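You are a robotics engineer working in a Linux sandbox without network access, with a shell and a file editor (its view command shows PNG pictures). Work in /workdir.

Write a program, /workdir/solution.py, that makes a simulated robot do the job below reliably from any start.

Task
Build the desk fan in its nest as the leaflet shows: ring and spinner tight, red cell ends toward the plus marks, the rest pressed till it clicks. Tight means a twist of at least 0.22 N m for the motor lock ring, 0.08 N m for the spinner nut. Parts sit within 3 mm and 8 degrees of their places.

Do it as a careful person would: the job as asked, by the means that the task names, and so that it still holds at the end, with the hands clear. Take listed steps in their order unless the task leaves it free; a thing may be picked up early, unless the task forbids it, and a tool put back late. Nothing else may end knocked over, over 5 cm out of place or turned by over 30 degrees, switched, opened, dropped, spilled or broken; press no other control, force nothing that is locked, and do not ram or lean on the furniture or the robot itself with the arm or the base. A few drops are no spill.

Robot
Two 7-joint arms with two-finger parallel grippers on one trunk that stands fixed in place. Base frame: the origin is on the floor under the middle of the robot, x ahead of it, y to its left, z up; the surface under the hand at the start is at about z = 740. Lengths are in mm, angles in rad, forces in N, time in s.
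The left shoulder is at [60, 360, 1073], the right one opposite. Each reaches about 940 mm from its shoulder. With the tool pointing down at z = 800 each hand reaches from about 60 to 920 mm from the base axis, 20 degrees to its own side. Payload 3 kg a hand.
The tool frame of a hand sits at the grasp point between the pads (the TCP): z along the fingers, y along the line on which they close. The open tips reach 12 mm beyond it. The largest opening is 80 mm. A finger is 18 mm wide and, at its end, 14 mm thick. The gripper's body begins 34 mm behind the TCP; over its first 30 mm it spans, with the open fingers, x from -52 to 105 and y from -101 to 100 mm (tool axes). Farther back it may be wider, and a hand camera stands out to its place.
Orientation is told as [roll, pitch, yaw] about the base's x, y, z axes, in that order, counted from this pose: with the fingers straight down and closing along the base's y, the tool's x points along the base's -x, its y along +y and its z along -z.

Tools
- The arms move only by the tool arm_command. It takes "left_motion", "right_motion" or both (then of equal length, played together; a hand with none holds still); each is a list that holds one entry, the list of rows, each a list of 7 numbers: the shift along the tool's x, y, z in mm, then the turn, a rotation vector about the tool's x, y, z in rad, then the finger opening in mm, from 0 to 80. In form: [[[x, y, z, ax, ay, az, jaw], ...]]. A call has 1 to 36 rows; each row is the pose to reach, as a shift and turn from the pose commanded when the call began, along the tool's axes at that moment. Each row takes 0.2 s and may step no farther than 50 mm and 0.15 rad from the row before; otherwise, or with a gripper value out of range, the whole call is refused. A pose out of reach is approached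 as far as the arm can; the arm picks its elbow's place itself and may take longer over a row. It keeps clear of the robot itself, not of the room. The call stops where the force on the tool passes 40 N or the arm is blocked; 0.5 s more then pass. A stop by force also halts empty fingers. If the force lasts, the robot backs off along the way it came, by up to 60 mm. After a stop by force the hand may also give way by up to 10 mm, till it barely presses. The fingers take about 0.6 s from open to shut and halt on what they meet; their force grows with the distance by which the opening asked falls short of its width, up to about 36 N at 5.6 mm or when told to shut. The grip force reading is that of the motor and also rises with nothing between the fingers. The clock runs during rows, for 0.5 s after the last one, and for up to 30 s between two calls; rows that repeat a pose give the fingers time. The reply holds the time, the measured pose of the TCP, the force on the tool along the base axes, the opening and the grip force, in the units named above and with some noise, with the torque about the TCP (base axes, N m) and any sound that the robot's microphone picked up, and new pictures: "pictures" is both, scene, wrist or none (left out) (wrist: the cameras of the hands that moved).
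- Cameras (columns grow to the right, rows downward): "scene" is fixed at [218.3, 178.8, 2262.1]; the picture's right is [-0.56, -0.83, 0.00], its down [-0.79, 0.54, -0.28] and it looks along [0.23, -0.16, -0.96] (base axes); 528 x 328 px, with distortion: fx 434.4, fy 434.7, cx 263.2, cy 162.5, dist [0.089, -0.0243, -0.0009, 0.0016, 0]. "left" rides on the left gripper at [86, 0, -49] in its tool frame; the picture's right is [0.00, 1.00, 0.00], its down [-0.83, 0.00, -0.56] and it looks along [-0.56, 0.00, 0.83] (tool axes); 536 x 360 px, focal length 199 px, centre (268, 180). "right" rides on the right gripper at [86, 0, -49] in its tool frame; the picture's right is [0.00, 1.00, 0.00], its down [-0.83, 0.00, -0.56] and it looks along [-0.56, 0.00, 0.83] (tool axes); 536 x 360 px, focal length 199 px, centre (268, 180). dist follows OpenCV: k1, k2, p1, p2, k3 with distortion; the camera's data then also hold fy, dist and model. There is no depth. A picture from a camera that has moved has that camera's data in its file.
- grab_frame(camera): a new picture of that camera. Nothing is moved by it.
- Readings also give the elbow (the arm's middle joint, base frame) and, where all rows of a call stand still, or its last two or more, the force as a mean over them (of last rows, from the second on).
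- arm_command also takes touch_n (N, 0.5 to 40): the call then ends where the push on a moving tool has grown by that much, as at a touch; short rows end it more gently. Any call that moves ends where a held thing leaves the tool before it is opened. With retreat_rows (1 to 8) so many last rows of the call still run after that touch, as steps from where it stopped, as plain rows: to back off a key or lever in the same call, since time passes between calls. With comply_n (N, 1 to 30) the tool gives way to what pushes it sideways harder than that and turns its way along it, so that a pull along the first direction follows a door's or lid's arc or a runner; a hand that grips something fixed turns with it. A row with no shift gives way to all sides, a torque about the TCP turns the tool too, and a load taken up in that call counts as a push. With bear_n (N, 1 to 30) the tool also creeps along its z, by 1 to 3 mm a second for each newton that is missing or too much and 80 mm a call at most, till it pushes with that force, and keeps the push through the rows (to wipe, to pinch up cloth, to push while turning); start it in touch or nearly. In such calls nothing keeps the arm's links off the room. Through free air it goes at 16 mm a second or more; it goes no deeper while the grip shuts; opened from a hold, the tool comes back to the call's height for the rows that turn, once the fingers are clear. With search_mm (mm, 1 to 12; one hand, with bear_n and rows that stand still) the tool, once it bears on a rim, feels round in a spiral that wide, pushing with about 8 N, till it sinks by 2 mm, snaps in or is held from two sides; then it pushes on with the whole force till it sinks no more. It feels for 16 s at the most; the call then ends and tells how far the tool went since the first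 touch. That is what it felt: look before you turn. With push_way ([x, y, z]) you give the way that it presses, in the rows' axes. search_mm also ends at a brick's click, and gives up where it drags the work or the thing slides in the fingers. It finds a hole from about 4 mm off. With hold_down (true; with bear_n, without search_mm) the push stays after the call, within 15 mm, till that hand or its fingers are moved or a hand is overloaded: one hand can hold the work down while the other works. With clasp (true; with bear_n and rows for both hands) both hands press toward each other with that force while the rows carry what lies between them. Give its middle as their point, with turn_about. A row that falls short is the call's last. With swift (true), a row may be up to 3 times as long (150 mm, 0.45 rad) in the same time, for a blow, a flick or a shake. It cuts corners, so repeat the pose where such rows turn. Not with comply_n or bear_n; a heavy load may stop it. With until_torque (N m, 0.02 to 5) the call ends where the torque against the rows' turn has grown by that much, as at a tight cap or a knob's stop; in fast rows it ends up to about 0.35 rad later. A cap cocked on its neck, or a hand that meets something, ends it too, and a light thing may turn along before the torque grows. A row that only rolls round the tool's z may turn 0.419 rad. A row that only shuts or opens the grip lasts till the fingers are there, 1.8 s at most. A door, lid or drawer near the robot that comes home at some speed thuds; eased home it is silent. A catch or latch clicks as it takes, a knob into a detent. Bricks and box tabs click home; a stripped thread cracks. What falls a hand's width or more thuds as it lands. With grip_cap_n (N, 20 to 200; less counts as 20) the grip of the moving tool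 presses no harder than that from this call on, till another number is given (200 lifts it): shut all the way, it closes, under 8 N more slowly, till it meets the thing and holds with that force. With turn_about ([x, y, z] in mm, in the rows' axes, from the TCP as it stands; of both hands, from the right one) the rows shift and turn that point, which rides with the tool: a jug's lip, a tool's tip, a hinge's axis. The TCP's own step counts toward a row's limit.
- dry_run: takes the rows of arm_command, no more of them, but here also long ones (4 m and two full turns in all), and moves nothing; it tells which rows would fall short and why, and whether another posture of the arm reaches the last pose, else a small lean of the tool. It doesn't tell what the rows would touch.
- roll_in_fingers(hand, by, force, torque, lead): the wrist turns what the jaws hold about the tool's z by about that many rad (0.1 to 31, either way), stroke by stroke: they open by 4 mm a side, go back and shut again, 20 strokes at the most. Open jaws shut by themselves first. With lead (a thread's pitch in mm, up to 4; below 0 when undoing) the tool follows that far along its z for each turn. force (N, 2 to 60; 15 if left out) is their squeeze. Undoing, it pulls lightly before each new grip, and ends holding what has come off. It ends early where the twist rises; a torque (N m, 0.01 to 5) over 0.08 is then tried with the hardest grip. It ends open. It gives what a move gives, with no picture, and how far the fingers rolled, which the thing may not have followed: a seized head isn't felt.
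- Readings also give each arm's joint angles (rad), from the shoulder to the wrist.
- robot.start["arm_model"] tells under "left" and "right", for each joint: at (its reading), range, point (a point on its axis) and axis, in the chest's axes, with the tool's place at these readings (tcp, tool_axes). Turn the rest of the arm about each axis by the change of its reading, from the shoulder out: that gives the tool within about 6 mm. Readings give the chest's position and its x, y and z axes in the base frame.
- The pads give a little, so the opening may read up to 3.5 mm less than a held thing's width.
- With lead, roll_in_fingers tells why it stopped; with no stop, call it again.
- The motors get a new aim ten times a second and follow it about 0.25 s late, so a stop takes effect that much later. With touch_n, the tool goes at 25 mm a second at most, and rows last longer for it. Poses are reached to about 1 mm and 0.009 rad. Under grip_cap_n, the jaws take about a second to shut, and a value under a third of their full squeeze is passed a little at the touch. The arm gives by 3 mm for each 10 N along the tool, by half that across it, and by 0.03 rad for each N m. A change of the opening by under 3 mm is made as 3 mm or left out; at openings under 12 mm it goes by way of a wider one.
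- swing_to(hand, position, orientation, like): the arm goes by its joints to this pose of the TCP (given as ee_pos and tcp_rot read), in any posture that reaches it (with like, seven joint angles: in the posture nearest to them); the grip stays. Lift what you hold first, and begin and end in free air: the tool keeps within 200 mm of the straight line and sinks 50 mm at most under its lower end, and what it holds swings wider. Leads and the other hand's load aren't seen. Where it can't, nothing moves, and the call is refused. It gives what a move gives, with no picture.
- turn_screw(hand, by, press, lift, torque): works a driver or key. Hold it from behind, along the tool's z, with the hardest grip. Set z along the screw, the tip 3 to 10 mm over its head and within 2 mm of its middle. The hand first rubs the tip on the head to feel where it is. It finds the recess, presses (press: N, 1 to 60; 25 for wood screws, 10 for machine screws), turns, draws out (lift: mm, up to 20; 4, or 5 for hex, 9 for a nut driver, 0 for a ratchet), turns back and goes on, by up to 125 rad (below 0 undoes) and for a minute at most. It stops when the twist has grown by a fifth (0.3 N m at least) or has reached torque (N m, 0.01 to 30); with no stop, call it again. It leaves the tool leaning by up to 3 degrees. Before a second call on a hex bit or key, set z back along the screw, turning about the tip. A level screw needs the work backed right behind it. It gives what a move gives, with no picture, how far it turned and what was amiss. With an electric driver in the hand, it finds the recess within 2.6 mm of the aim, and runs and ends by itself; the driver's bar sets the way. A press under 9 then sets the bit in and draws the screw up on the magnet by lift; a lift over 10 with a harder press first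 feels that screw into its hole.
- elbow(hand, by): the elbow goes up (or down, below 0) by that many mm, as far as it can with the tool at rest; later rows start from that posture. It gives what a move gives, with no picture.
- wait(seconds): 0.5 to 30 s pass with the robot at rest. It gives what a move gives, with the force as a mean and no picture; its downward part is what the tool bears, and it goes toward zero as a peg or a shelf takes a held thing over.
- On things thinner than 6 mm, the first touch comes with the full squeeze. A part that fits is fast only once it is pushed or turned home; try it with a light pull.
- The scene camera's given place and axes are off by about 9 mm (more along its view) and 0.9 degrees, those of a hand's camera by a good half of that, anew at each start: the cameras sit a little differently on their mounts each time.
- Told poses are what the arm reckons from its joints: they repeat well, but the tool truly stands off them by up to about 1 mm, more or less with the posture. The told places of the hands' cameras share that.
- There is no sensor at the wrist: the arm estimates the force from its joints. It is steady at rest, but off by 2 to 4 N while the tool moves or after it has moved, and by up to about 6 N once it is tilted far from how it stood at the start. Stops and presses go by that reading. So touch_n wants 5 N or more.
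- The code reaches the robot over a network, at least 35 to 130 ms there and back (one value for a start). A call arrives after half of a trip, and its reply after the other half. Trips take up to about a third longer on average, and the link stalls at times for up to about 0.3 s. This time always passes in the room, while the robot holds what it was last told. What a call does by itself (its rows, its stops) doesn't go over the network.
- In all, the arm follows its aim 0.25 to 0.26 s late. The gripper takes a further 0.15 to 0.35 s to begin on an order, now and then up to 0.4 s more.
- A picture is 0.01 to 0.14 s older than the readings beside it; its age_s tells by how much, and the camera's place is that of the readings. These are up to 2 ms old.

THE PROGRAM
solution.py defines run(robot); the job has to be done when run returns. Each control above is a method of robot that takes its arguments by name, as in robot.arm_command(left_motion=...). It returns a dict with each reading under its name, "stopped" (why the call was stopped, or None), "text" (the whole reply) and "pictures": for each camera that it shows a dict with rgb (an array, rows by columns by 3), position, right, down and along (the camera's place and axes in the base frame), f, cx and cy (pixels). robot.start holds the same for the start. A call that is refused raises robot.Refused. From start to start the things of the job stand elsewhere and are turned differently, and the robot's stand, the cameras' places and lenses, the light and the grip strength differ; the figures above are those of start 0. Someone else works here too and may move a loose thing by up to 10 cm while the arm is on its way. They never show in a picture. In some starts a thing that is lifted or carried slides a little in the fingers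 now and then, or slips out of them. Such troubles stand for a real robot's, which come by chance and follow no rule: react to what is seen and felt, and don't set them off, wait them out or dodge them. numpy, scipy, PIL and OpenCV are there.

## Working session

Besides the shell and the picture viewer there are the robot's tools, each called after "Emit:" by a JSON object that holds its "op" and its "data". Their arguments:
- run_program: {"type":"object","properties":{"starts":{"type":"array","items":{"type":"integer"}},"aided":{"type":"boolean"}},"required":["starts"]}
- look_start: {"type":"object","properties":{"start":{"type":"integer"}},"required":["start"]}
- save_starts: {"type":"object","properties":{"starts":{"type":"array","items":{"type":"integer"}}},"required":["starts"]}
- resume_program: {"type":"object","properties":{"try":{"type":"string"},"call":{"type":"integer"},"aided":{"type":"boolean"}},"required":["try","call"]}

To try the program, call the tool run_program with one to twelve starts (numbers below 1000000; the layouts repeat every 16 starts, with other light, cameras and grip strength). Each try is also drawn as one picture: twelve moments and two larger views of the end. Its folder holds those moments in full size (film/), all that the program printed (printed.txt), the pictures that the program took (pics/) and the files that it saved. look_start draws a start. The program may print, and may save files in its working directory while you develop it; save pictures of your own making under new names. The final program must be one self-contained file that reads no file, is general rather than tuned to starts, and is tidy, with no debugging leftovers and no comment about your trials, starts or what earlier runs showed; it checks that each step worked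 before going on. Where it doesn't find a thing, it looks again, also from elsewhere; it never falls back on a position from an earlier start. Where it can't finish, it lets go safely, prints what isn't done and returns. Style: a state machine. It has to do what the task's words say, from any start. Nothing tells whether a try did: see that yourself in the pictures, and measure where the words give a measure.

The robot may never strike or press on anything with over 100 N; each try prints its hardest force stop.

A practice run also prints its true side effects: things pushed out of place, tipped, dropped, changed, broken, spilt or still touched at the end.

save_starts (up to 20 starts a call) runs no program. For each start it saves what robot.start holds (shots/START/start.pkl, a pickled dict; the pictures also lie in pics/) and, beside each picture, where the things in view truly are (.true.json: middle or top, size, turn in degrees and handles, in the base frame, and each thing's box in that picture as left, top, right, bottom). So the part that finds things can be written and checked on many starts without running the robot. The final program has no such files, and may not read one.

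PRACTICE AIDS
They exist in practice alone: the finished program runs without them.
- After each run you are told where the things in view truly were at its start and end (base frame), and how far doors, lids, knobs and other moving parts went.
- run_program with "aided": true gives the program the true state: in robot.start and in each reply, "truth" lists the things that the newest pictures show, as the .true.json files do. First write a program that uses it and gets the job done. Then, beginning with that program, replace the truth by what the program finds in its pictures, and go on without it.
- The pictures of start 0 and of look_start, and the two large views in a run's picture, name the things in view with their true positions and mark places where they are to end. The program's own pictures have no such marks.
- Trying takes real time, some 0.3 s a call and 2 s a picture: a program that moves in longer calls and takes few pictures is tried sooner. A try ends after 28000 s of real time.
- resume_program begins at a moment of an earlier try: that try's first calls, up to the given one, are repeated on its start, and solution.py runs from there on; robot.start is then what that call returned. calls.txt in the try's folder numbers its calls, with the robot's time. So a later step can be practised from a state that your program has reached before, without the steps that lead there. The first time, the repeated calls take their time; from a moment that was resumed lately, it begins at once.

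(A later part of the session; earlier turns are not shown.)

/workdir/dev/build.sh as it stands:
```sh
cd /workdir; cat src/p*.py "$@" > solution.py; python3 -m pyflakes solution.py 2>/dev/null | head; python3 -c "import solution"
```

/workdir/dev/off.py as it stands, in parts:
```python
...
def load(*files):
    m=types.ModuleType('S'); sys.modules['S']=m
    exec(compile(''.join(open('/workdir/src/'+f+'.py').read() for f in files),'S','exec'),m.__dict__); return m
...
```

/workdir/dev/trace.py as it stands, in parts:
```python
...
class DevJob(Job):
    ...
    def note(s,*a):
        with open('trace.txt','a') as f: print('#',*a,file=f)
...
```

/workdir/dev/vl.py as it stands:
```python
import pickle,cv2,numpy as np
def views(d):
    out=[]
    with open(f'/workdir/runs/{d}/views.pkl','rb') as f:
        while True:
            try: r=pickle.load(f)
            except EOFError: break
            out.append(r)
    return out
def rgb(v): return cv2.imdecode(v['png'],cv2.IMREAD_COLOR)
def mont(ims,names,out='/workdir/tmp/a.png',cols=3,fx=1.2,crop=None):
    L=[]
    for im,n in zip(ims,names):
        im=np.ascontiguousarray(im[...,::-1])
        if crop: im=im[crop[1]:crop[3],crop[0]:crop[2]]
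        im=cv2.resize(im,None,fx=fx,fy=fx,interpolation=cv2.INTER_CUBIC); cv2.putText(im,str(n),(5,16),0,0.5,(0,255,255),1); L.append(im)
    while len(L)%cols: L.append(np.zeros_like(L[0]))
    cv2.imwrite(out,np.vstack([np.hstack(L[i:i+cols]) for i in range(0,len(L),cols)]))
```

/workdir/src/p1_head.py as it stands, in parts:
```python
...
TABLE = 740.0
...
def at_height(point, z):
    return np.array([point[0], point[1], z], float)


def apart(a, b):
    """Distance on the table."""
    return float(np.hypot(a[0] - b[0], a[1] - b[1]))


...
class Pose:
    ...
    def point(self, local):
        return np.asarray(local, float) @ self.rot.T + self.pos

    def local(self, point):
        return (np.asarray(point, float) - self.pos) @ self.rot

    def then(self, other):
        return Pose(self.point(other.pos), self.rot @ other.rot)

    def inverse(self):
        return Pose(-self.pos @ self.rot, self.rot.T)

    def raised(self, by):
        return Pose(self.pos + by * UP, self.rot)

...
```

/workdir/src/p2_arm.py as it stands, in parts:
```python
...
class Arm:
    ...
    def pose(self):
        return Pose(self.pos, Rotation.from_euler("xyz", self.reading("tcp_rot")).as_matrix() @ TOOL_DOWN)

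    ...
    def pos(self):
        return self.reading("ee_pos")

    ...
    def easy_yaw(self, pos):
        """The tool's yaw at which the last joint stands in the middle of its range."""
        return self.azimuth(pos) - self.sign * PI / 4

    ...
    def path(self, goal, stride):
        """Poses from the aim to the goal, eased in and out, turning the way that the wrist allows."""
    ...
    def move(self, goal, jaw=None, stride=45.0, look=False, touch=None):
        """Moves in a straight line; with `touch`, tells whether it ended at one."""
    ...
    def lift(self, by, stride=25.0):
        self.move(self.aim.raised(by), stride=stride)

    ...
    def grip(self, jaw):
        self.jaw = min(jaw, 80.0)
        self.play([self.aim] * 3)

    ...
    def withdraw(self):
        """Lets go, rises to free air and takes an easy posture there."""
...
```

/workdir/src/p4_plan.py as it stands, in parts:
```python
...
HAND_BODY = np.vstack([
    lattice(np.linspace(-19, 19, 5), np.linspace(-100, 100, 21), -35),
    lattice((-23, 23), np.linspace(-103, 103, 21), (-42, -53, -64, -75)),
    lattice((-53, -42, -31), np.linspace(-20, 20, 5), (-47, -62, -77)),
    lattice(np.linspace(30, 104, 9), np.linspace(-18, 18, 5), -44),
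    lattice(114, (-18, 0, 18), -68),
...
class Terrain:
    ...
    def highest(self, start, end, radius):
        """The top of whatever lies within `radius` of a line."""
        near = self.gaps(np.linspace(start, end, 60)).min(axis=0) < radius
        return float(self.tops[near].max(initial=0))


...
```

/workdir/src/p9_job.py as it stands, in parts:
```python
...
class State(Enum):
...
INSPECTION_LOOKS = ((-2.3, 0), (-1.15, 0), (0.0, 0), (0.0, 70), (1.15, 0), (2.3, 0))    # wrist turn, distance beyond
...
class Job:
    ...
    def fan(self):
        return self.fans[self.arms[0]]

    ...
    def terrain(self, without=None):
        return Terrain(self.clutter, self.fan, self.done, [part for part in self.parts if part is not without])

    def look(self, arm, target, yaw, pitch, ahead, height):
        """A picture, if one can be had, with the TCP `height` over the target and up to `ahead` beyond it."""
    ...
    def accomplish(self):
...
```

View /workdir/runs/034_start206/film.png

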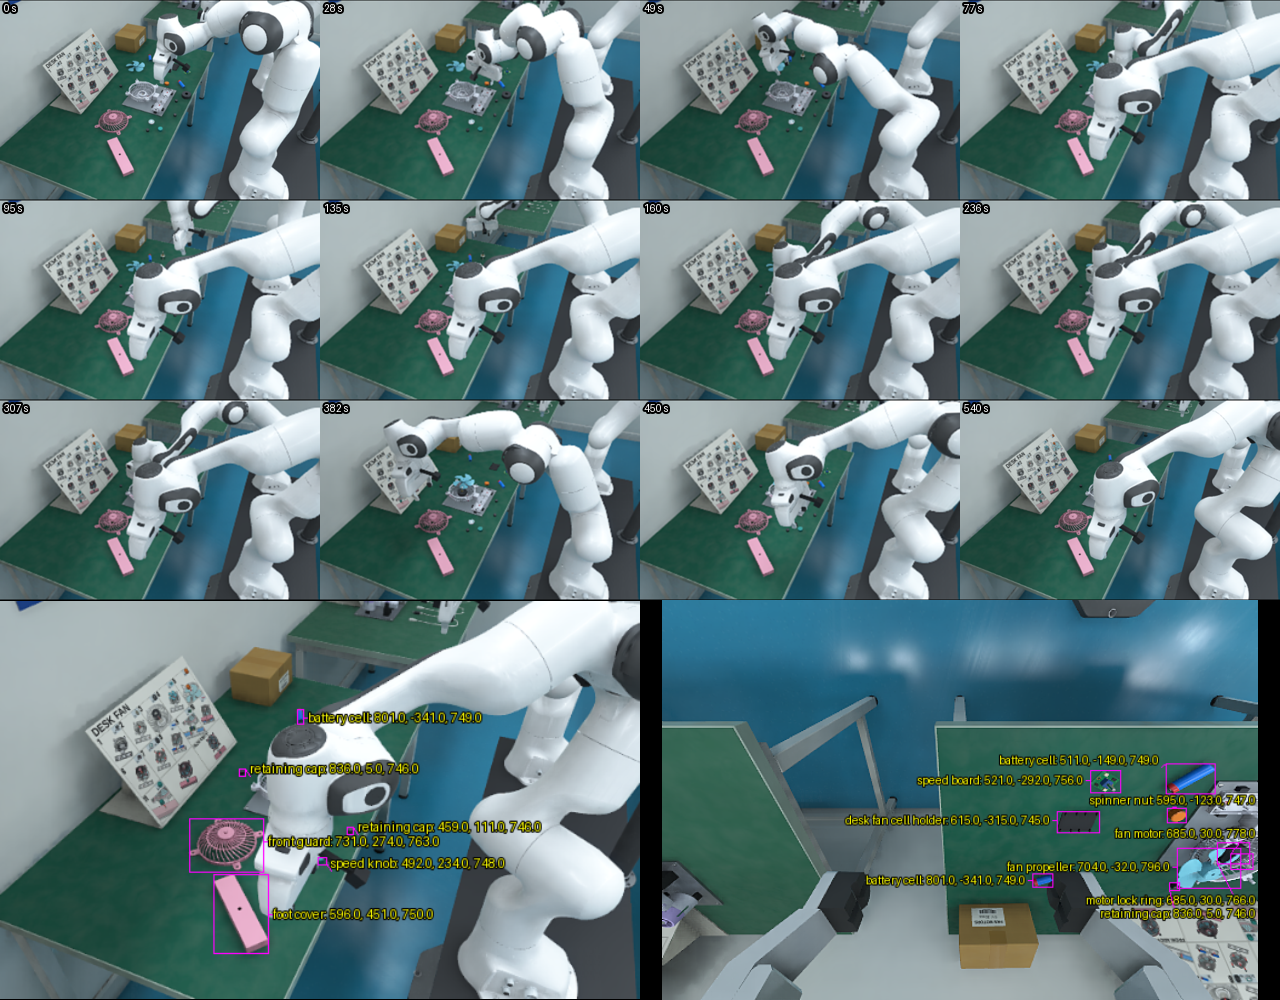

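```bash
cd /workdir; ls runs/034_start206 runs/034_start206/pics | head -120; sed -n 85,130p runs/034_start206/calls.txt | cut -c1-220
```

```text
runs/034_start206:
calls.txt
film
film.png
pics
printed.txt
solution.py

runs/034_start206/pics:
000_left.json
000_left.png
000_right.json
000_right.png
000_scene.json
000_scene.png
002_left.json
002_left.png
003_left.json
003_left.png
006_left.json
006_left.png
010_left.json
010_left.png
013_left.json
013_left.png
015_left.json
015_left.png
020_left.json
020_left.png
024_left.json
024_left.png
025_left.json
025_left.png
030_left.json
030_left.png
034_right.json
034_right.png
037_right.json
037_right.png
041_right.json
041_right.png
044_right.json
044_right.png
046_right.json
046_right.png
051_right.json
051_right.png
055_right.json
055_right.png
056_right.json
056_right.png
060_right.json
060_right.png
062_right.json
062_right.png
064_right.json
064_right.png
065_right.json
065_right.png
066_right.json
066_right.png
069_left.json
069_left.png
070_left.json
070_left.png
072_left.json
072_left.png
073_left.json
073_left.png
077_right.json
077_right.png
081_right.json
081_right.png
082_right.json
082_right.png
106_right.json
106_right.png
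109_right.json
109_right.png
110_right.json
110_right.png
140_right.json
140_right.png
143_right.json
143_right.png
144_right.json
144_right.png
156_left.json
156_left.png
158_left.json
158_left.png
159_left.json
159_left.png
160_left.json
160_left.png
162_right.json
162_right.png
163_right.json
163_right.png
164_right.json
164_right.png
165_right.json
165_right.png
170_left.json
170_left.png
171_left.json
171_left.png
172_left.json
172_left.png
174_left.json
174_left.png
176_right.json
176_right.png
177_right.json
177_right.png
178_right.json
178_right.png
179_right.json
179_right.png
184_left.json
85 174.6 s arm_command
86 176.2 s arm_command
87 177.4 s arm_command
88 178.7 s arm_command
89 180.1 s arm_command
90 181.8 s arm_command
91 182.8 s arm_command
92 184.9 s arm_command
93 186.7 s arm_command
94 189.3 s arm_command
95 191.0 s arm_command
96 192.8 s arm_command
97 195.4 s arm_command
98 235.6 s roll_in_fingers
99 236.4 s arm_command
100 277.1 s roll_in_fingers
101 277.9 s arm_command
102 290.9 s roll_in_fingers
103 292.0 s arm_command
104 304.4 s roll_in_fingers
105 306.0 s arm_command
106 307.4 s arm_command
107 308.3 s arm_command
108 310.9 s arm_command
109 312.5 s arm_command
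110 313.6 s arm_command
111 315.2 s arm_command
112 316.2 s arm_command
113 317.2 s arm_command
114 320.0 s arm_command
115 321.2 s arm_command
116 322.2 s arm_command
117 323.6 s arm_command
118 324.6 s arm_command
119 325.7 s arm_command
120 327.3 s arm_command
121 329.1 s arm_command
122 331.6 s arm_command
123 333.0 s arm_command
124 334.0 s arm_command
125 338.1 s arm_command
126 339.6 s swing_to
127 342.6 s arm_command
128 344.8 s arm_command
129 347.5 s arm_command
130 349.8 s arm_command
```

```bash
cd /workdir; ls runs/034_start206/pics | grep png | tail -40 | tr '\n' ' '; python3 - <<'E'
import cv2,glob,numpy as np
fs=sorted(glob.glob('/workdir/runs/034_start206/pics/1[5-9]*.png'))[:8]
ims=[cv2.imread(f) for f in fs]
for im,f in zip(ims,fs): cv2.putText(im,f[-14:],(5,20),0,0.6,(0,255,255),2)
rows=[np.hstack(ims[i:i+2]) for i in range(0,8,2)]
cv2.imwrite('/workdir/tmp/a.png',np.vstack(rows))
E
```

```text
170_left.png 171_left.png 172_left.png 174_left.png 176_right.png 177_right.png 178_right.png 179_right.png 184_left.png 185_left.png 186_left.png 187_left.png 189_right.png 190_right.png 191_right.png 193_right.png 197_left.png 198_left.png 199_left.png 200_left.png 203_right.png 204_right.png 205_right.png 206_right.png 210_left.png 212_left.png 213_left.png 214_left.png 216_right.png 217_right.png 218_right.png 219_right.png 224_left.png 225_left.png 226_left.png 227_left.png 229_right.png 230_right.png 231_right.png 232_right.png 
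```

View /workdir/tmp/a.png

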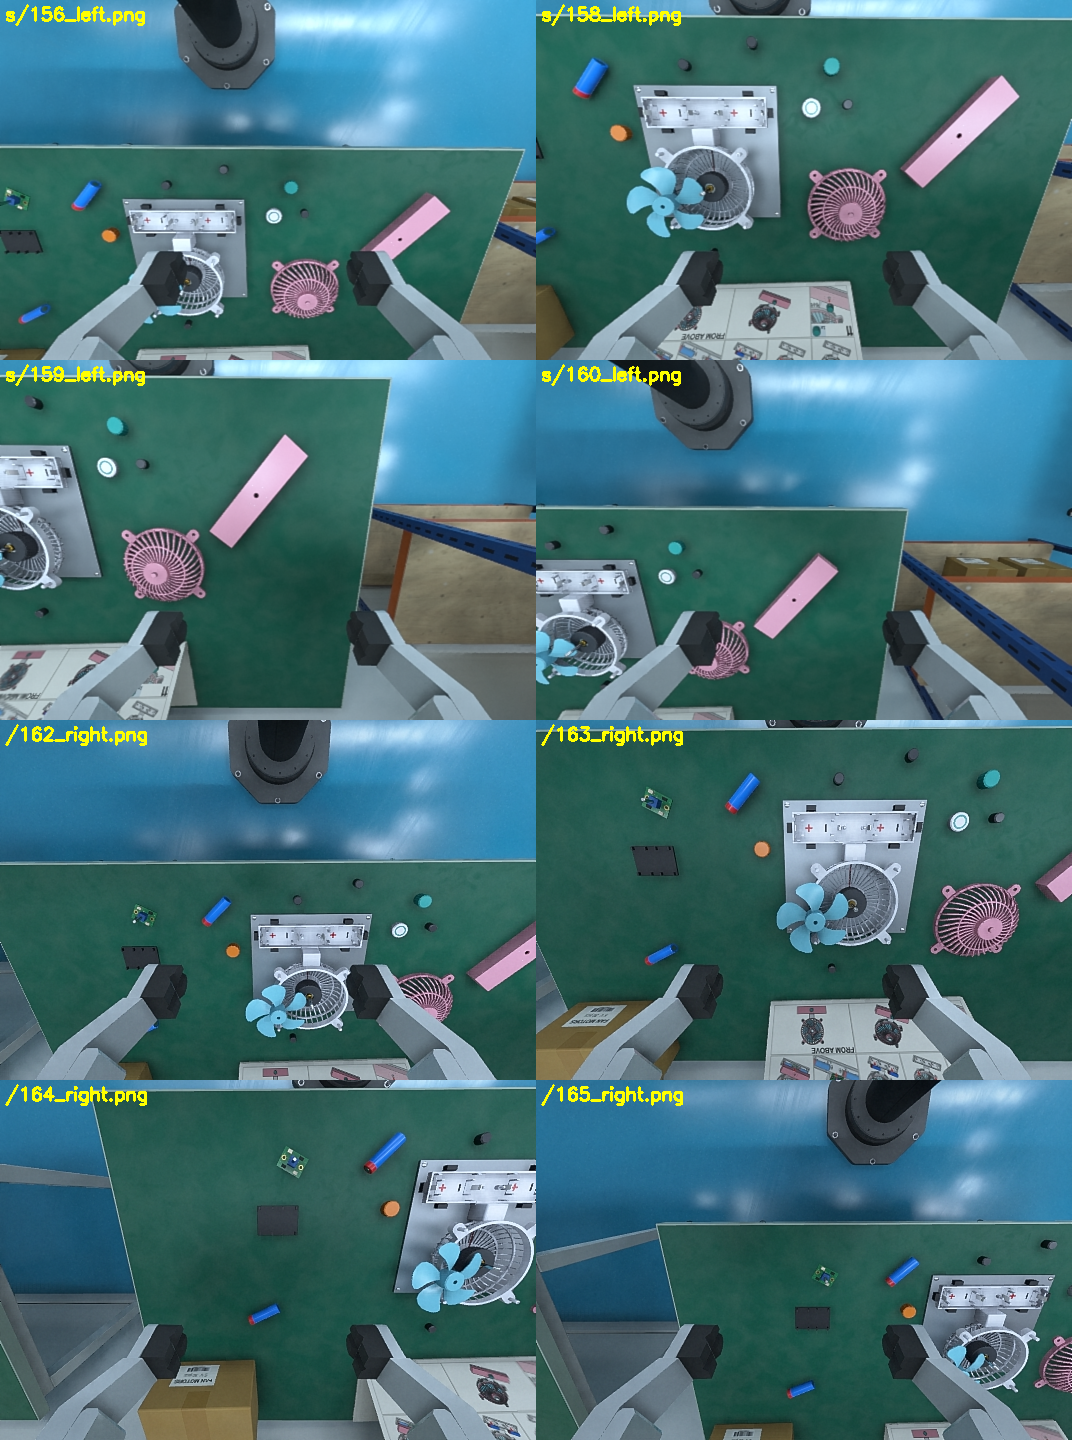

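```bash
cd /workdir; grep -l "slipped out" runs/0[2-9]*/printed.txt | while read f; do echo "$f: $(grep -c 'slipped out' $f) | $(grep 'slipped out' $f | cut -d: -f1 | tr '\n' ',') | $(tail -1 $f | cut -c1-60)"; done; ls -d runs/02[5-9]* runs/03* | wc -l; cat dev/trace.py
```

```text
runs/022_start7/printed.txt: 1 | tip speed knob the part slipped out of the fingers, | clock 738.5 calls 313
runs/025_start101/printed.txt: 1 | speed board, | clock 1178.8 calls 510
runs/025_start105/printed.txt: 1 | centre cap, | clock 1161.3 calls 512
runs/025_start108/printed.txt: 2 | fan motor,fan motor, | clock 586.6 calls 245
runs/025_start109/printed.txt: 1 | front guard, | clock 1140.4 calls 463
runs/025_start111/printed.txt: 2 | fan motor,battery cell, | clock 1345.2 calls 580
runs/028_start118/printed.txt: 1 | foot cover, | clock 1107.8 calls 480
runs/028_start119/printed.txt: 1 | battery cell, | clock 1186.4 calls 477
runs/029_start119/printed.txt: 1 | battery cell, | clock 1124.2 calls 481
runs/029_start127/printed.txt: 1 | retaining cap, | clock 2153.4 calls 899
runs/029_start132/printed.txt: 1 | battery cell, | clock 1270.6 calls 594
runs/030_start127/printed.txt: 1 | battery cell, | clock 1087.0 calls 451
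runs/030_start136/printed.txt: 1 | battery cell, | clock 1083.6 calls 463
runs/030_start139/printed.txt: 2 | foot cover,foot cover, | clock 1194.3 calls 513
runs/030_start141/printed.txt: 1 | foot cover, | clock 1250.7 calls 508
runs/031_start144/printed.txt: 1 | retaining cap, | clock 1330.7 calls 566
runs/033_start156/printed.txt: 1 | retaining cap, | clock 1182.6 calls 494
runs/033_start161/printed.txt: 1 | front guard, | clock 1151.3 calls 473
runs/034_start206/printed.txt: 1 | fan propeller, | Not done: fan propeller, spinner nut, front guard, retaining
runs/034_start211/printed.txt: 1 | battery cell, | The fan is built.
88


import sys, time, traceback, pickle
_call=Link.call
def call(self,control,**a):
    try: return _call(self,control,**a)
    finally:
        r=self.reply; h=a.get('hand') or ('left' if 'left_motion' in a else 'right')
        o={k:v for k,v in a.items() if not k.endswith('_motion') and k not in('hand','push_way','like','position','orientation')}
        n=len(a[h+'_motion'][0]) if h+'_motion' in a else 0
        extra=[l for l in r['text'].split('\n') if not l.startswith(('left_','right_','chest','clock','stops so','truth')) and 'joints allow' not in l and 'picture' not in l]
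        JOB.ncall+=1
        with open('trace.txt','a') as f:
            print(f"{JOB.ncall} {JOB.tag()} {h[0]} t={r['clock']} n={n} {o or ''} p={r[h+'_ee_pos']} r={r[h+'_tcp_rot']} F={r[h+'_ft_force']} Tz={r[h+'_torque'][2]} w={r[h+'_grip_width']} q3={r[h+'_joint angles'][2]}"
                  +(f" H={JOB.height():.1f}" if JOB.hold is not None and JOB.plan else ''),' | '.join(extra)[:400],file=f)
Link.call=call
_vinit=View.__init__
def vinit(s,arm):
    _vinit(s,arm); r=arm.link.reply
    rec={k:v for k,v in r.items() if k not in('pictures','text')}; pic=dict(r['pictures'][arm.side]); rgb=pic.pop('rgb')
    rec.update(pic=pic,hand=arm.side,tag=JOB.tag(),png=cv2.imencode('.png',rgb)[1],hold=None if JOB.hold is None else (JOB.hold.pos,JOB.hold.rot),ndone=len(JOB.done),ncall=JOB.ncall,
               fan=(JOB.fans[arm].pos,JOB.fans[arm].rot) if JOB.fans else None,part=JOB.plan and (JOB.plan.part.pose.pos,JOB.plan.part.pose.rot))
    with open('views.pkl','ab') as f: pickle.dump(rec,f)
View.__init__=vinit
_pp=pressing_pose
def pressing_pose(*a):
    t=_pp(*a); JOB.note('press at',np.round(t.pos,1),f'yaw {tool_yaw(t):.2f} pitch {tool_pitch(t):.2f}'); return t
class DevJob(Job):
    ncall=0; state='start'
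    def tag(s): return f"{s.state}:{s.step.kind.name.replace(' ','_') if len(s.done)<len(STEPS) else 'end'}"
    def note(s,*a):
        with open('trace.txt','a') as f: print('#',*a,file=f)
def _wrapstate(name):
    f=getattr(Job,name)
    def g(s):
        s.state=name; t=time.process_time()
        try: r=f(s)
        except Setback as e: s.note('SETBACK',name,e); raise
        if name=='choose' and r is not State.FINISH:
            p=s.plan; s.note('plan',p.part.kind.fallen,p.arm.side,'final' if p.final else 'RELAY',np.round(p.tool.pos),p.grip.width,p.jaw,f'yaw {tool_yaw(p.tool):.2f} pitch {tool_pitch(p.tool):.2f} ->',np.round(p.goal.pos),f'yaw {tool_yaw(p.moved_to(p.goal)):.2f} cost {p.cost:.1f} cpu {time.process_time()-t:.1f}')
        if name=='calibrate':
            cal={}
            for a in s.arms:
                cal[a.side]=(a.mount.pos,a.mount.rot); cal['fan'+a.side]=(s.fans[a].pos,s.fans[a].rot); cal['white'+a.side]=a.white
                s.note('cal',a.side,np.round(s.fans[a].pos,2),round(s.fans[a].yaw,4),np.round(a.mount.pos,1))
            pickle.dump(cal,open('cal.pkl','wb'))
        if name=='measure': a=s.plan.arm; s.note('fan',a.side,np.round(s.fans[a].pos[:2],2),round(s.fans[a].yaw,4),'goal',np.round(s.plan.goal.pos[:2],2))
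        if name=='survey': s.note('survey',[(p.kind.name[-6:],p.kind.fallen,*map(int,p.pose.pos[:2]),round(p.evidence,2)) for p in s.parts],f'cpu {time.process_time()-t:.1f}')
        return r
    setattr(DevJob,name,g)
for st in State: _wrapstate(st.name.lower())
def run(robot):
    global JOB
    JOB=DevJob(robot)
    try: JOB.run()
    except Exception: print(traceback.format_exc()[-900:])
    print('clock',JOB.link.reply['clock'],'calls',JOB.ncall)
_ex=examine
def examine(v,k,p):
    r=_ex(v,k,p)
    if JOB.state=='sight': JOB.note('sight',round(r.evidence,2),round(r.pose.yaw,3))
    return r
```

```bash
cd /workdir; cat dev/off.py; cat dev/sum.py | head -60; ls tmp | head -100
```

```text
"""offline harness"""
import sys,glob,os,pickle,time; sys.path.insert(0,'/workdir/dev')
from vl import views as _views, rgb as _rgb, mont
import types
def load(*files):
    m=types.ModuleType('S'); sys.modules['S']=m
    exec(compile(''.join(open('/workdir/src/'+f+'.py').read() for f in files),'S','exec'),m.__dict__); return m
S=load(*[os.path.basename(f)[:-3] for f in sorted(glob.glob('/workdir/src/p*.py')) if 'job' not in f])
np=S.np; cv2=S.cv2
class FakeLink: pass
def arms_for(d):
    l=FakeLink(); l.reply=pickle.load(open('/workdir/shots/0/start.pkl','rb'))
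    A={h:S.Arm(l,h) for h in('left','right')}
    f=f'/workdir/runs/{d}/cal.pkl'; cal=pickle.load(open(f,'rb')) if os.path.exists(f) else {}
    for h,a in A.items(): a.mount=S.Pose(*cal[h]) if h in cal else S.Pose(np.zeros(3),np.eye(3))
    for h,a in A.items(): a.white=cal.get('white'+h,np.ones(3,np.float32))
    return A
def mk(rec,A):
    a=A[rec['hand']]; a.link.reply=dict(rec,pictures={rec['hand']:dict(rec['pic'],rgb=_rgb(rec))})
    v=S.View(a); v.tag=rec['tag']; v.truth=rec.get('truth',[]); v.rec=rec; return v
def run_views(d,pick=lambda i,r:True):
    A=arms_for(d); return A,[mk(r,A) for i,r in enumerate(_views(d)) if pick(i,r)]
RUNS=[os.path.basename(os.path.dirname(f)) for f in sorted(glob.glob('/workdir/runs/*/views.pkl'))]

PAL=dict(MINT=(180,255,200),BLACK=(0,0,0),GREEN=(0,90,0),TEAL=(0,255,230),SKY=(130,190,255),BLUE=(0,0,255),PINK=(255,140,200),RED=(255,0,0),ORANGE=(255,140,0),GOLD=(255,255,0),DARK=(70,70,70),PALE=(255,255,255))
def labels(v):
    im=np.zeros(v.rgb.shape,np.uint8); im[:]=(120,0,120)
    for c in S.Colour: im[v.mask((c,))>0]=PAL[c.name]
    im[v.open==0]//=2
    return im
def true_pose(t):
    R=S.spin(np.radians(t['yaw'])); z=t['foot_top_z'][0]
    return S.Pose(np.array([t['centre'][0],t['centre'][1],740. if abs(z-740)<1.5 else z])-(R@[3.5,0.3,0] if 'propeller' in t['name'] else 0),R)
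KIND={k.name:k for k in S.KINDS if not k.fallen}
def overlay(v,kind,pose,half=None,size=330):
    p=pose.point([0,0,kind.tall/2]); c=v.project(p); half=half or max(max(kind.half)*1.35,kind.tall*0.6)+3
    s=half*199/max(v.camera.local(p)[2],30); k=size/2/s
    im=cv2.warpAffine(v.rgb.astype(np.uint8),np.array([[1/k,0,c[0]-s],[0,1/k,c[1]-s]]),(size,size),flags=cv2.INTER_CUBIC|cv2.WARP_INVERSE_MAP)
    im=(255*(im/255.)**0.75).astype(np.uint8)
    for patch in kind.looks:
        _,px,n=S.outline(v,patch,pose)
        for q in px: cv2.circle(im,tuple(np.rint((q-c+s)*k*8).astype(int)),8,(255,255,0) if patch.colours else (255,0,0),-1,cv2.LINE_AA,3)
    return im

_ARMS={}
def close_pairs(name=None):
    for d,n,t,r0,r1 in pickle.load(open('/workdir/tmp/close.pkl','rb')):
        if name and n!=name: continue
        A=_ARMS.setdefault(d,None) or arms_for(d); _ARMS[d]=A
        yield d,n,true_pose(t),[mk(r0,A),mk(r1,A)]
import sys,re,glob
for d in sorted(sum([glob.glob('/workdir/runs/'+a+'*') for a in sys.argv[1:]],[])):
    out=[];cur=None
    for l in open(d+'/trace.txt'):
        if l.startswith('# SETBACK'): out.append('!!'+l[10:60].strip()); cur=None
        if l.startswith('# plan'):
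            cur=None
            if 'RELAY' in l: out.append('R')
        m=re.match(r'\d+ (insert|press):(\S+) (.) .*bear_n\': ([\d.]+).* F=\[([^]]*)\]',l)
        if m:
            key=m[1]+m[2]
            if key!=cur: out.append(('\n  ' if m[2] in('front_guard','centre_cap','speed_board') and m[1]=='insert' else ' ')+(m[2].split('_')[-1][:5]+m[3] if m[1]=='insert' else 'P')); cur=key
            h=re.search(r'H=(\S+)',l); F=[float(x) for x in m[5].split(',')]
            out.append((h[1] if h else m[4][:2]+'N')+('*' if 'snap' in l else '')+(f'(F{max(abs(F[0]),abs(F[1])):.0f})' if max(abs(F[0]),abs(F[1]))>7 and h else ''))
        if 'pop' in l: out.append('POP')
        if 'thud' in l: out.append('THUD')
        if 'limit at' in l or 'blocked' in l: out.append('FORCESTOP'+l.split()[0])
    print(d.split('/')[-1],*out)
a.png
b.png
cal.py
cal9L.npy
close.pkl
close2.pkl
col.pkl
e.py
e1.py
e2.py
e3.py
e4.py
exp1.py
exp_settle.py
fall.pkl
hand.py
inj.py
lay.py
lay_0.pkl
lay_1.pkl
lay_10.pkl
lay_11.pkl
lay_12.pkl
lay_13.pkl
lay_14.pkl
lay_15.pkl
lay_2.pkl
lay_3.pkl
lay_4.pkl
lay_5.pkl
lay_6.pkl
lay_7.pkl
lay_8.pkl
lay_9.pkl
left.png
m_left.png
m_right.png
m_scene.png
mkclose.py
o.py
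o1.txt
o2.py
o2.txt
o3.py
o4.py
p5.py
plantest.py
right.png
scene.png
t_c.py
t_c2.py
t_cal.py
t_cand.py
t_cap.py
t_col.py
t_col2.py
t_cov.py
t_cv2.py
t_cv3.py
t_delta.py
t_drop.py
t_ev.py
t_fall.py
t_fall2.py
t_fall3.py
t_fit.py
t_ft.py
t_g.py
t_g2.py
t_g3.py
t_g4.py
t_i.py
t_i2.py
t_lab.py
t_lay.py
t_m.py
t_map.py
t_p.py
t_p7.py
t_plan.py
t_q.py
t_ref.py
t_s.py
t_sh.py
t_slide.py
t_slide2.py
t_stress.py
t_sv.py
t_thr.py
t_top.py
t_white.py
```

```bash
cd /workdir; for d in $(grep -l "slipped out" runs/02[5-9]*/printed.txt runs/03[0-3]*/printed.txt | xargs -n1 dirname); do echo "== $d $(grep '^# cal' $d/trace.txt | head -1 | cut -c1-50)"; grep -B3 "SETBACK.*slipped" $d/trace.txt | grep -v SETBACK | sed -E 's/ r=\[[^]]*\]//; s/ Tz=\S+//; s/ q3=\S+//; s/ F=\[[^]]*\]//' | cut -c1-170; done
```

```text
== runs/025_start101 # cal left [734.28  79.9  740.  ] -0.0029 [ -0.2  
423 pick:speed_board r t=1016.4 n=3  p=[819.8, -290.0, 766.8] w=5.0 
424 carry:speed_board r t=1018.4 n=7  p=[819.7, -290.2, 850.9] w=5.0 H=69.1 
425 carry:speed_board r t=1020.9 n=15  p=[693.3, -67.0, 852.3] w=0.0 H=70.5 heard: thud | stopped in row 9 (right hand): the held thing left the tool; the commanded pose 
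== runs/025_start105 # cal left [535.61 130.06 740.  ] -0.0015 [ 7.3 -1
326 carry:centre_cap r t=809.2 n=1  p=[536.2, 129.9, 860.7] w=28.8 H=105.9 
327 carry:centre_cap r t=811.4 n=9  p=[336.1, 213.2, 861.0] w=0.0 H=106.2 stopped in row 9 (right hand): the held thing left the tool; the commanded pose is now the measu
== runs/025_start108 # cal left [583.91 178.66 740.  ] -0.0036 [-5.5 -5
66 pick:fan_motor r t=141.8 n=1 {'touch_n': 12} p=[371.1, 237.8, 768.8] w=44.0 
67 pick:fan_motor r t=143.4 n=3  p=[371.4, 237.9, 769.1] w=27.3 
68 carry:fan_motor r t=145.1 n=6  p=[370.9, 237.4, 836.3] w=0.0 H=58.2 stopped in row 6 (right hand): the held thing left the tool; the commanded pose is now the measured
--
104 pick:fan_motor r t=231.5 n=1 {'touch_n': 12} p=[371.4, 239.6, 768.8] w=44.0 
105 pick:fan_motor r t=233.1 n=3  p=[371.5, 239.4, 768.9] w=27.3 
106 carry:fan_motor r t=234.8 n=6  p=[371.9, 239.1, 839.6] w=0.0 H=61.7 stopped in row 6 (right hand): the held thing left the tool; the commanded pose is now the measure
== runs/025_start109 # cal left [733.96  78.57 740.  ] -0.0024 [-2.2  2
191 pick:front_guard l t=634.0 n=2 {'touch_n': 12} p=[806.0, 323.5, 783.8] w=57.9 
192 pick:front_guard l t=635.6 n=3  p=[805.9, 323.6, 783.9] w=40.5 
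193 carry:front_guard l t=637.4 n=7  p=[805.8, 322.7, 865.4] w=9.6 H=35.5 stopped in row 7 (left hand): the held thing left the tool; the commanded pose is now the measur
== runs/025_start111 # cal left [684.88  29.41 740.  ] -0.0019 [3.3 1.7
68 pick:fan_motor r t=137.4 n=3  p=[485.7, 117.6, 768.9] w=27.2 
69 carry:fan_motor r t=139.2 n=6  p=[486.0, 117.2, 839.5] w=27.2 H=61.6 
70 carry:fan_motor r t=140.2 n=9  p=[546.4, 89.7, 840.0] w=0.0 H=62.1 stopped in row 4 (right hand): the held thing left the tool; the commanded pose is now the measured 
--
430 pick:battery_cell r t=1069.8 n=3  p=[489.2, -309.2, 757.9] w=16.8 
431 carry:battery_cell r t=1071.6 n=6  p=[488.6, -308.8, 832.9] w=16.8 H=64.9 
432 carry:battery_cell r t=1074.0 n=18  p=[528.1, -155.4, 833.4] w=0.0 H=65.5 stopped in row 10 (right hand): the held thing left the tool; the commanded pose is now the 
== runs/028_start118 # cal left [535.5  130.39 740.  ] 0.0018 [1.9 2.4 
400 pick:foot_cover l t=961.9 n=1 {'touch_n': 12} p=[527.3, 540.2, 765.9] w=63.6 
401 pick:foot_cover l t=963.4 n=3  p=[527.1, 540.2, 766.0] w=47.3 
402 carry:foot_cover l t=965.0 n=8  p=[526.6, 540.0, 853.4] w=33.6 H=71.1 stopped in row 6 (left hand): the held thing left the tool; the commanded pose is now the measur
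== runs/028_start119 # cal left [684.87 180.93 740.  ] 0.001 [-0.6  0.3
374 pick:battery_cell l t=929.8 n=2 {'touch_n': 12} p=[828.6, 61.7, 761.0] w=45.0 
375 pick:battery_cell l t=931.6 n=3  p=[828.7, 61.7, 762.0] w=16.6 
376 carry:battery_cell l t=933.5 n=6  p=[828.7, 62.1, 840.6] w=0.0 H=78.6 stopped in row 6 (left hand): the held thing left the tool; the commanded pose is now the measur
== runs/029_start119 # cal left [684.93 181.21 740.  ] 0.004 [-0.8  0.3
356 pick:battery_cell l t=883.3 n=1 {'touch_n': 12} p=[828.6, 61.9, 761.1] w=45.0 
357 pick:battery_cell l t=884.9 n=3  p=[829.2, 62.3, 761.7] w=16.6 
358 carry:battery_cell l t=886.6 n=6  p=[829.3, 62.3, 840.5] w=0.0 H=78.8 stopped in row 6 (left hand): the held thing left the tool; the commanded pose is now the measur
== runs/029_start127 # cal left [684.88  30.52 740.  ] 0.0018 [ 4.7 -2.
256 carry:retaining_cap r t=726.5 n=2  p=[747.2, -34.5, 846.0] w=15.2 H=90.6 
257 carry:retaining_cap r t=729.2 n=10  p=[485.1, -40.1, 846.3] w=15.2 H=90.9 
258 set_down:retaining_cap r t=731.2 n=8  p=[484.9, -39.9, 769.4] w=0.0 H=14.0 stopped in row 8 (right hand): the held thing left the tool; the commanded pose is now the 
== runs/029_start132 # cal left [586.09 -19.94 740.  ] -0.0006 [-5.  -0
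432 pick:battery_cell r t=975.5 n=2 {'touch_n': 12} p=[650.6, -260.4, 758.0] w=33.8 
433 pick:battery_cell r t=977.1 n=3  p=[650.6, -260.5, 758.1] w=16.9 
434 carry:battery_cell r t=978.5 n=6  p=[650.0, -259.6, 828.5] w=0.0 H=60.3 stopped in row 6 (right hand): the held thing left the tool; the commanded pose is now the mea
== runs/030_start127 # cal left [685.02  30.12 740.  ] -0.0017 [ 5.4 -2
337 pick:battery_cell r t=872.3 n=3  p=[544.7, -403.6, 758.0] w=16.7 
338 carry:battery_cell r t=874.0 n=6  p=[544.7, -403.9, 833.5] w=16.7 H=65.4 
339 carry:battery_cell r t=875.6 n=17  p=[549.0, -269.2, 834.2] w=0.0 H=66.1 stopped in row 6 (right hand): the held thing left the tool; the commanded pose is now the me
== runs/030_start136 # cal left [633.72 129.31 740.  ] -0.0001 [ -3.4  
351 pick:battery_cell r t=880.1 n=3  p=[752.1, -313.0, 758.0] w=16.7 
352 carry:battery_cell r t=882.0 n=7  p=[751.9, -313.1, 848.7] w=16.7 H=80.6 
353 carry:battery_cell r t=884.5 n=18  p=[620.6, -44.4, 848.0] w=0.0 H=80.0 stopped in row 10 (right hand): the held thing left the tool; the commanded pose is now the me
== runs/030_start139 # cal left [685.06  28.88 740.  ] -0.002 [-4.8  1.
408 pick:foot_cover l t=983.0 n=1 {'touch_n': 12} p=[531.7, 297.4, 766.0] w=64.0 
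409 pick:foot_cover l t=984.6 n=3  p=[531.8, 297.3, 766.0] w=47.4 
410 carry:foot_cover l t=986.5 n=8  p=[531.7, 297.7, 870.9] w=37.4 H=88.6 stopped in row 8 (left hand): the held thing left the tool; the commanded pose is now the measur
--
442 pick:foot_cover l t=1059.0 n=1 {'touch_n': 12} p=[532.0, 297.6, 765.8] w=64.0 
443 pick:foot_cover l t=1061.0 n=3  p=[532.1, 297.6, 765.9] w=47.4 
444 carry:foot_cover l t=1062.9 n=8  p=[531.3, 297.7, 868.6] w=37.4 H=86.7 stopped in row 8 (left hand): the held thing left the tool; the commanded pose is now the measu
== runs/030_start141 # cal left [735.53  79.7  740.  ] -0.003 [-0.6  3.
446 pick:foot_cover l t=1127.1 n=3  p=[734.2, 467.9, 766.3] w=47.2 
447 carry:foot_cover l t=1129.3 n=8  p=[733.6, 467.6, 874.3] w=47.2 H=91.9 
448 carry:foot_cover l t=1131.5 n=16  p=[676.9, 254.1, 874.4] w=0.0 H=92.4 heard: thud | stopped in row 8 (left hand): the held thing left the tool; the commanded pose is
== runs/031_start144 # cal left [684.91  30.12 740.  ] -0.0019 [-2.4 -2
242 pick:retaining_cap l t=721.2 n=2 {'touch_n': 12} p=[585.8, 197.9, 755.3] w=32.0 
243 pick:retaining_cap l t=722.7 n=3  p=[586.0, 197.9, 755.2] w=15.1 
244 carry:retaining_cap l t=724.2 n=7  p=[585.5, 198.6, 814.3] w=0.0 H=9.1 stopped in row 5 (left hand): the held thing left the tool; the commanded pose is now the measu
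== runs/033_start156 # cal left [584.99 180.92 740.  ] 0.0003 [0.9 3.5 
296 pick:retaining_cap l t=813.5 n=3  p=[467.9, 615.5, 754.9] w=15.0 
297 carry:retaining_cap l t=815.5 n=7  p=[468.1, 615.0, 843.1] w=15.0 H=38.2 
298 carry:retaining_cap l t=818.3 n=17  p=[503.0, 299.0, 842.7] w=0.0 H=37.8 stopped in row 11 (left hand): the held thing left the tool; the commanded pose is now the me
== runs/033_start161 # cal left [635.53 129.12 740.  ] -0.0033 [ 2.  -0
193 pick:front_guard l t=639.7 n=3  p=[736.0, 443.4, 785.0] w=40.6 
194 carry:front_guard l t=641.7 n=7  p=[735.3, 443.8, 868.6] w=40.6 H=37.6 
195 carry:front_guard l t=643.3 n=12  p=[699.7, 330.5, 869.8] w=0.0 H=38.8 stopped in row 5 (left hand): the held thing left the tool; the commanded pose is now the measu
```

```bash
cd /workdir; cp -r src src_old6; cp solution.py tmp/clean_034.py; cat tmp/inj.py; cat dev/vl.py; python3 - <<'E'
import json,glob
f=sorted(glob.glob('/workdir/shots/0/pics/*scene*.true.json'))[0]
print(json.dumps(json.load(open(f)))[:1500])
E
```

```text
_ins=DevJob.insert
def ins(s):
    if s.step.kind is GUARD and not getattr(s,'did',0):
        s.did=1; s.hold=Pose(s.hold.pos,s.hold.rot@spin(0.2))
    return _ins(s)
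DevJob.insert=ins
_ex=examine
def examine(v,k,p):
    r=_ex(v,k,p)
    if JOB.state=='sight': JOB.note('sight',round(r.evidence,2),round(r.pose.yaw,3))
    return r
STEPS=STEPS[:6]
import pickle,cv2,numpy as np
def views(d):
    out=[]
    with open(f'/workdir/runs/{d}/views.pkl','rb') as f:
        while True:
            try: r=pickle.load(f)
            except EOFError: break
            out.append(r)
    return out
def rgb(v): return cv2.imdecode(v['png'],cv2.IMREAD_COLOR)
def mont(ims,names,out='/workdir/tmp/a.png',cols=3,fx=1.2,crop=None):
    L=[]
    for im,n in zip(ims,names):
        im=np.ascontiguousarray(im[...,::-1])
        if crop: im=im[crop[1]:crop[3],crop[0]:crop[2]]
        im=cv2.resize(im,None,fx=fx,fy=fx,interpolation=cv2.INTER_CUBIC); cv2.putText(im,str(n),(5,16),0,0.5,(0,255,255),1); L.append(im)
    while len(L)%cols: L.append(np.zeros_like(L[0]))
    cv2.imwrite(out,np.vstack([np.hstack(L[i:i+cols]) for i in range(0,len(L),cols)]))
{"time_s": 0.0, "things": [{"name": "fan motor", "centre": [481.0, -200.0, 769.0], "size": [28.0, 34.0, 58.0], "yaw": -37.0, "tilt": 0, "foot_top_z": [740.0, 798.0], "box": [304, 171, 314, 180]}, {"name": "fan propeller", "centre": [781.0, -308.0, 750.0], "size": [118.0, 122.0, 21.0], "yaw": -28.0, "tilt": 0, "foot_top_z": [740.0, 761.0], "box": [270, 85, 302, 113]}, {"name": "front guard", "centre": [743.0, 258.0, 763.0], "size": [148.0, 148.0, 46.0], "yaw": -1.0, "tilt": 0, "foot_top_z": [740.0, 786.0], "box": [137, 162, 189, 213]}, {"name": "speed board", "centre": [515.0, -441.0, 756.0], "size": [42.0, 32.0, 32.0], "yaw": -13.0, "tilt": 0, "foot_top_z": [740.0, 772.0], "box": [350, 128, 362, 141]}, {"name": "motor lock ring", "centre": [473.0, 69.0, 750.0], "size": [53.0, 53.0, 20.0], "yaw": 131.0, "tilt": 0, "foot_top_z":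 [740.0, 760.0]}, {"name": "spinner nut", "centre": [549.0, -358.0, 747.0], "size": [26.0, 26.0, 14.0], "yaw": 152.0, "tilt": 0, "foot_top_z": [740.0, 754.0], "box": [330, 135, 337, 143]}, {"name": "centre cap", "centre": [477.0, 180.0, 745.0], "size": [30.0, 30.0, 10.0], "yaw": -65.0, "tilt": 0, "foot_top_z": [740.0, 749.0]}, {"name": "retaining cap", "centre": [511.0, -25.0, 746.0], "size": [16.0, 16.0, 13.0], "yaw": -92.0, "tilt": 0, "foot_top_z": [740.0, 753.0]}, {"name": "retaining cap", "centre": [586.0, 197.0, 746.0], "size": [16.0, 16.0, 13.0], "yaw": 98.0, "tilt": 0, "foot_top_z": [740.0, 753.0], "box": [198, 210, 203, 216]}, {"name": "retaining
```

```bash
cd /workdir; cat > tmp/dropdata.py <<'E'

# throwaway: let parts fall over the nest and photograph them
_carry=DevJob.carry
def setup(s):
    if hasattr(s,'rng'): return
    seed=int(abs(s.link.robot.start['pictures']['left']['rgb'].astype(int).sum()))
    s.rng=np.random.default_rng(seed)
    s.mode=MODES[0]
def carry(s):
    setup(s)
    plan=s.plan; arm,part=plan.arm,plan.part; k=len(s.done)
    if not plan.final or k not in s.mode: return _carry(s)
    start=arm.pose.point(s.hold.pos); terrain=s.terrain(without=part)
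    hand=arm.pose.point(HAND_BODY)[:,2].min()-start[2]
    clear=max(terrain.highest(start,plan.goal.pos,part.kind.radius+25)+12,terrain.highest(start,plan.goal.pos,125)+18-hand,start[2]-TABLE+15,50)
    arm.lift(TABLE+clear-start[2],stride=20)
    end=plan.goal.raised(TABLE+clear-plan.goal.pos[2]).then(s.hold.inverse())
    poses=arm.path(end,6); m=part.kind.radius*0.6
    def over(p):
        l=s.fan.local(p.point(s.hold.pos)); return -165-m<l[0]<74+m and abs(l[1])<115+m and apart(p.pos,end.pos)>15
    cand=[p for p in poses if over(p)] or poses[-1:]
    p=cand[s.rng.integers(len(cand))]
    arm.move(p,stride=35); s.note('DROP',part.kind.name,np.round(s.fan.local(p.point(s.hold.pos))))
    s.hold=None; arm.grip(plan.grip.width+14); arm.lift(50)
    mid=s.fan.point([-45,0,0]); s.state='coarse'
    for t in (-2.3,-1.15,0,1.15,2.3):
        s.look(arm,mid,arm.easy_yaw(mid)+t,0.0,0,175)
    s.state='fine'
    ts=[t for v in [s.link.reply] for t in v.get('truth',[]) if t['name']==part.kind.name]
    if ts:
        t=min(ts,key=lambda t:apart(t['centre'],p.pos)); spot=at_height(t['centre'],TABLE)
        s.note('LANDED',t['name'],np.round(s.fan.local(t['centre'])),'tilt',t['tilt'],t['foot_top_z'])
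        try:
            for turn,ahead in INSPECTION_LOOKS:
                s.look(arm,spot,arm.easy_yaw(spot)+turn,0.0,ahead,max(t['foot_top_z'][1]-TABLE+32,s.terrain().highest(spot,spot,60)+25))
        except Setback as e: s.note('fine failed',e); arm.withdraw()
    else: s.note('LANDED unseen')
    r=s.accomplish()
    return State.FINISH if k==max(s.mode) else r
DevJob.carry=carry
_measure=DevJob.measure
def measure(s):
    setup(s)
    return State.APPROACH if len(s.done)>=min(s.mode) else _measure(s)
DevJob.measure=measure
E
(cat tmp/dropdata.py; echo "MODES=[(0,1,2)]") > tmp/dd.py; sh dev/build.sh dev/trace.py tmp/dd.py
```

```text
(no output)
```

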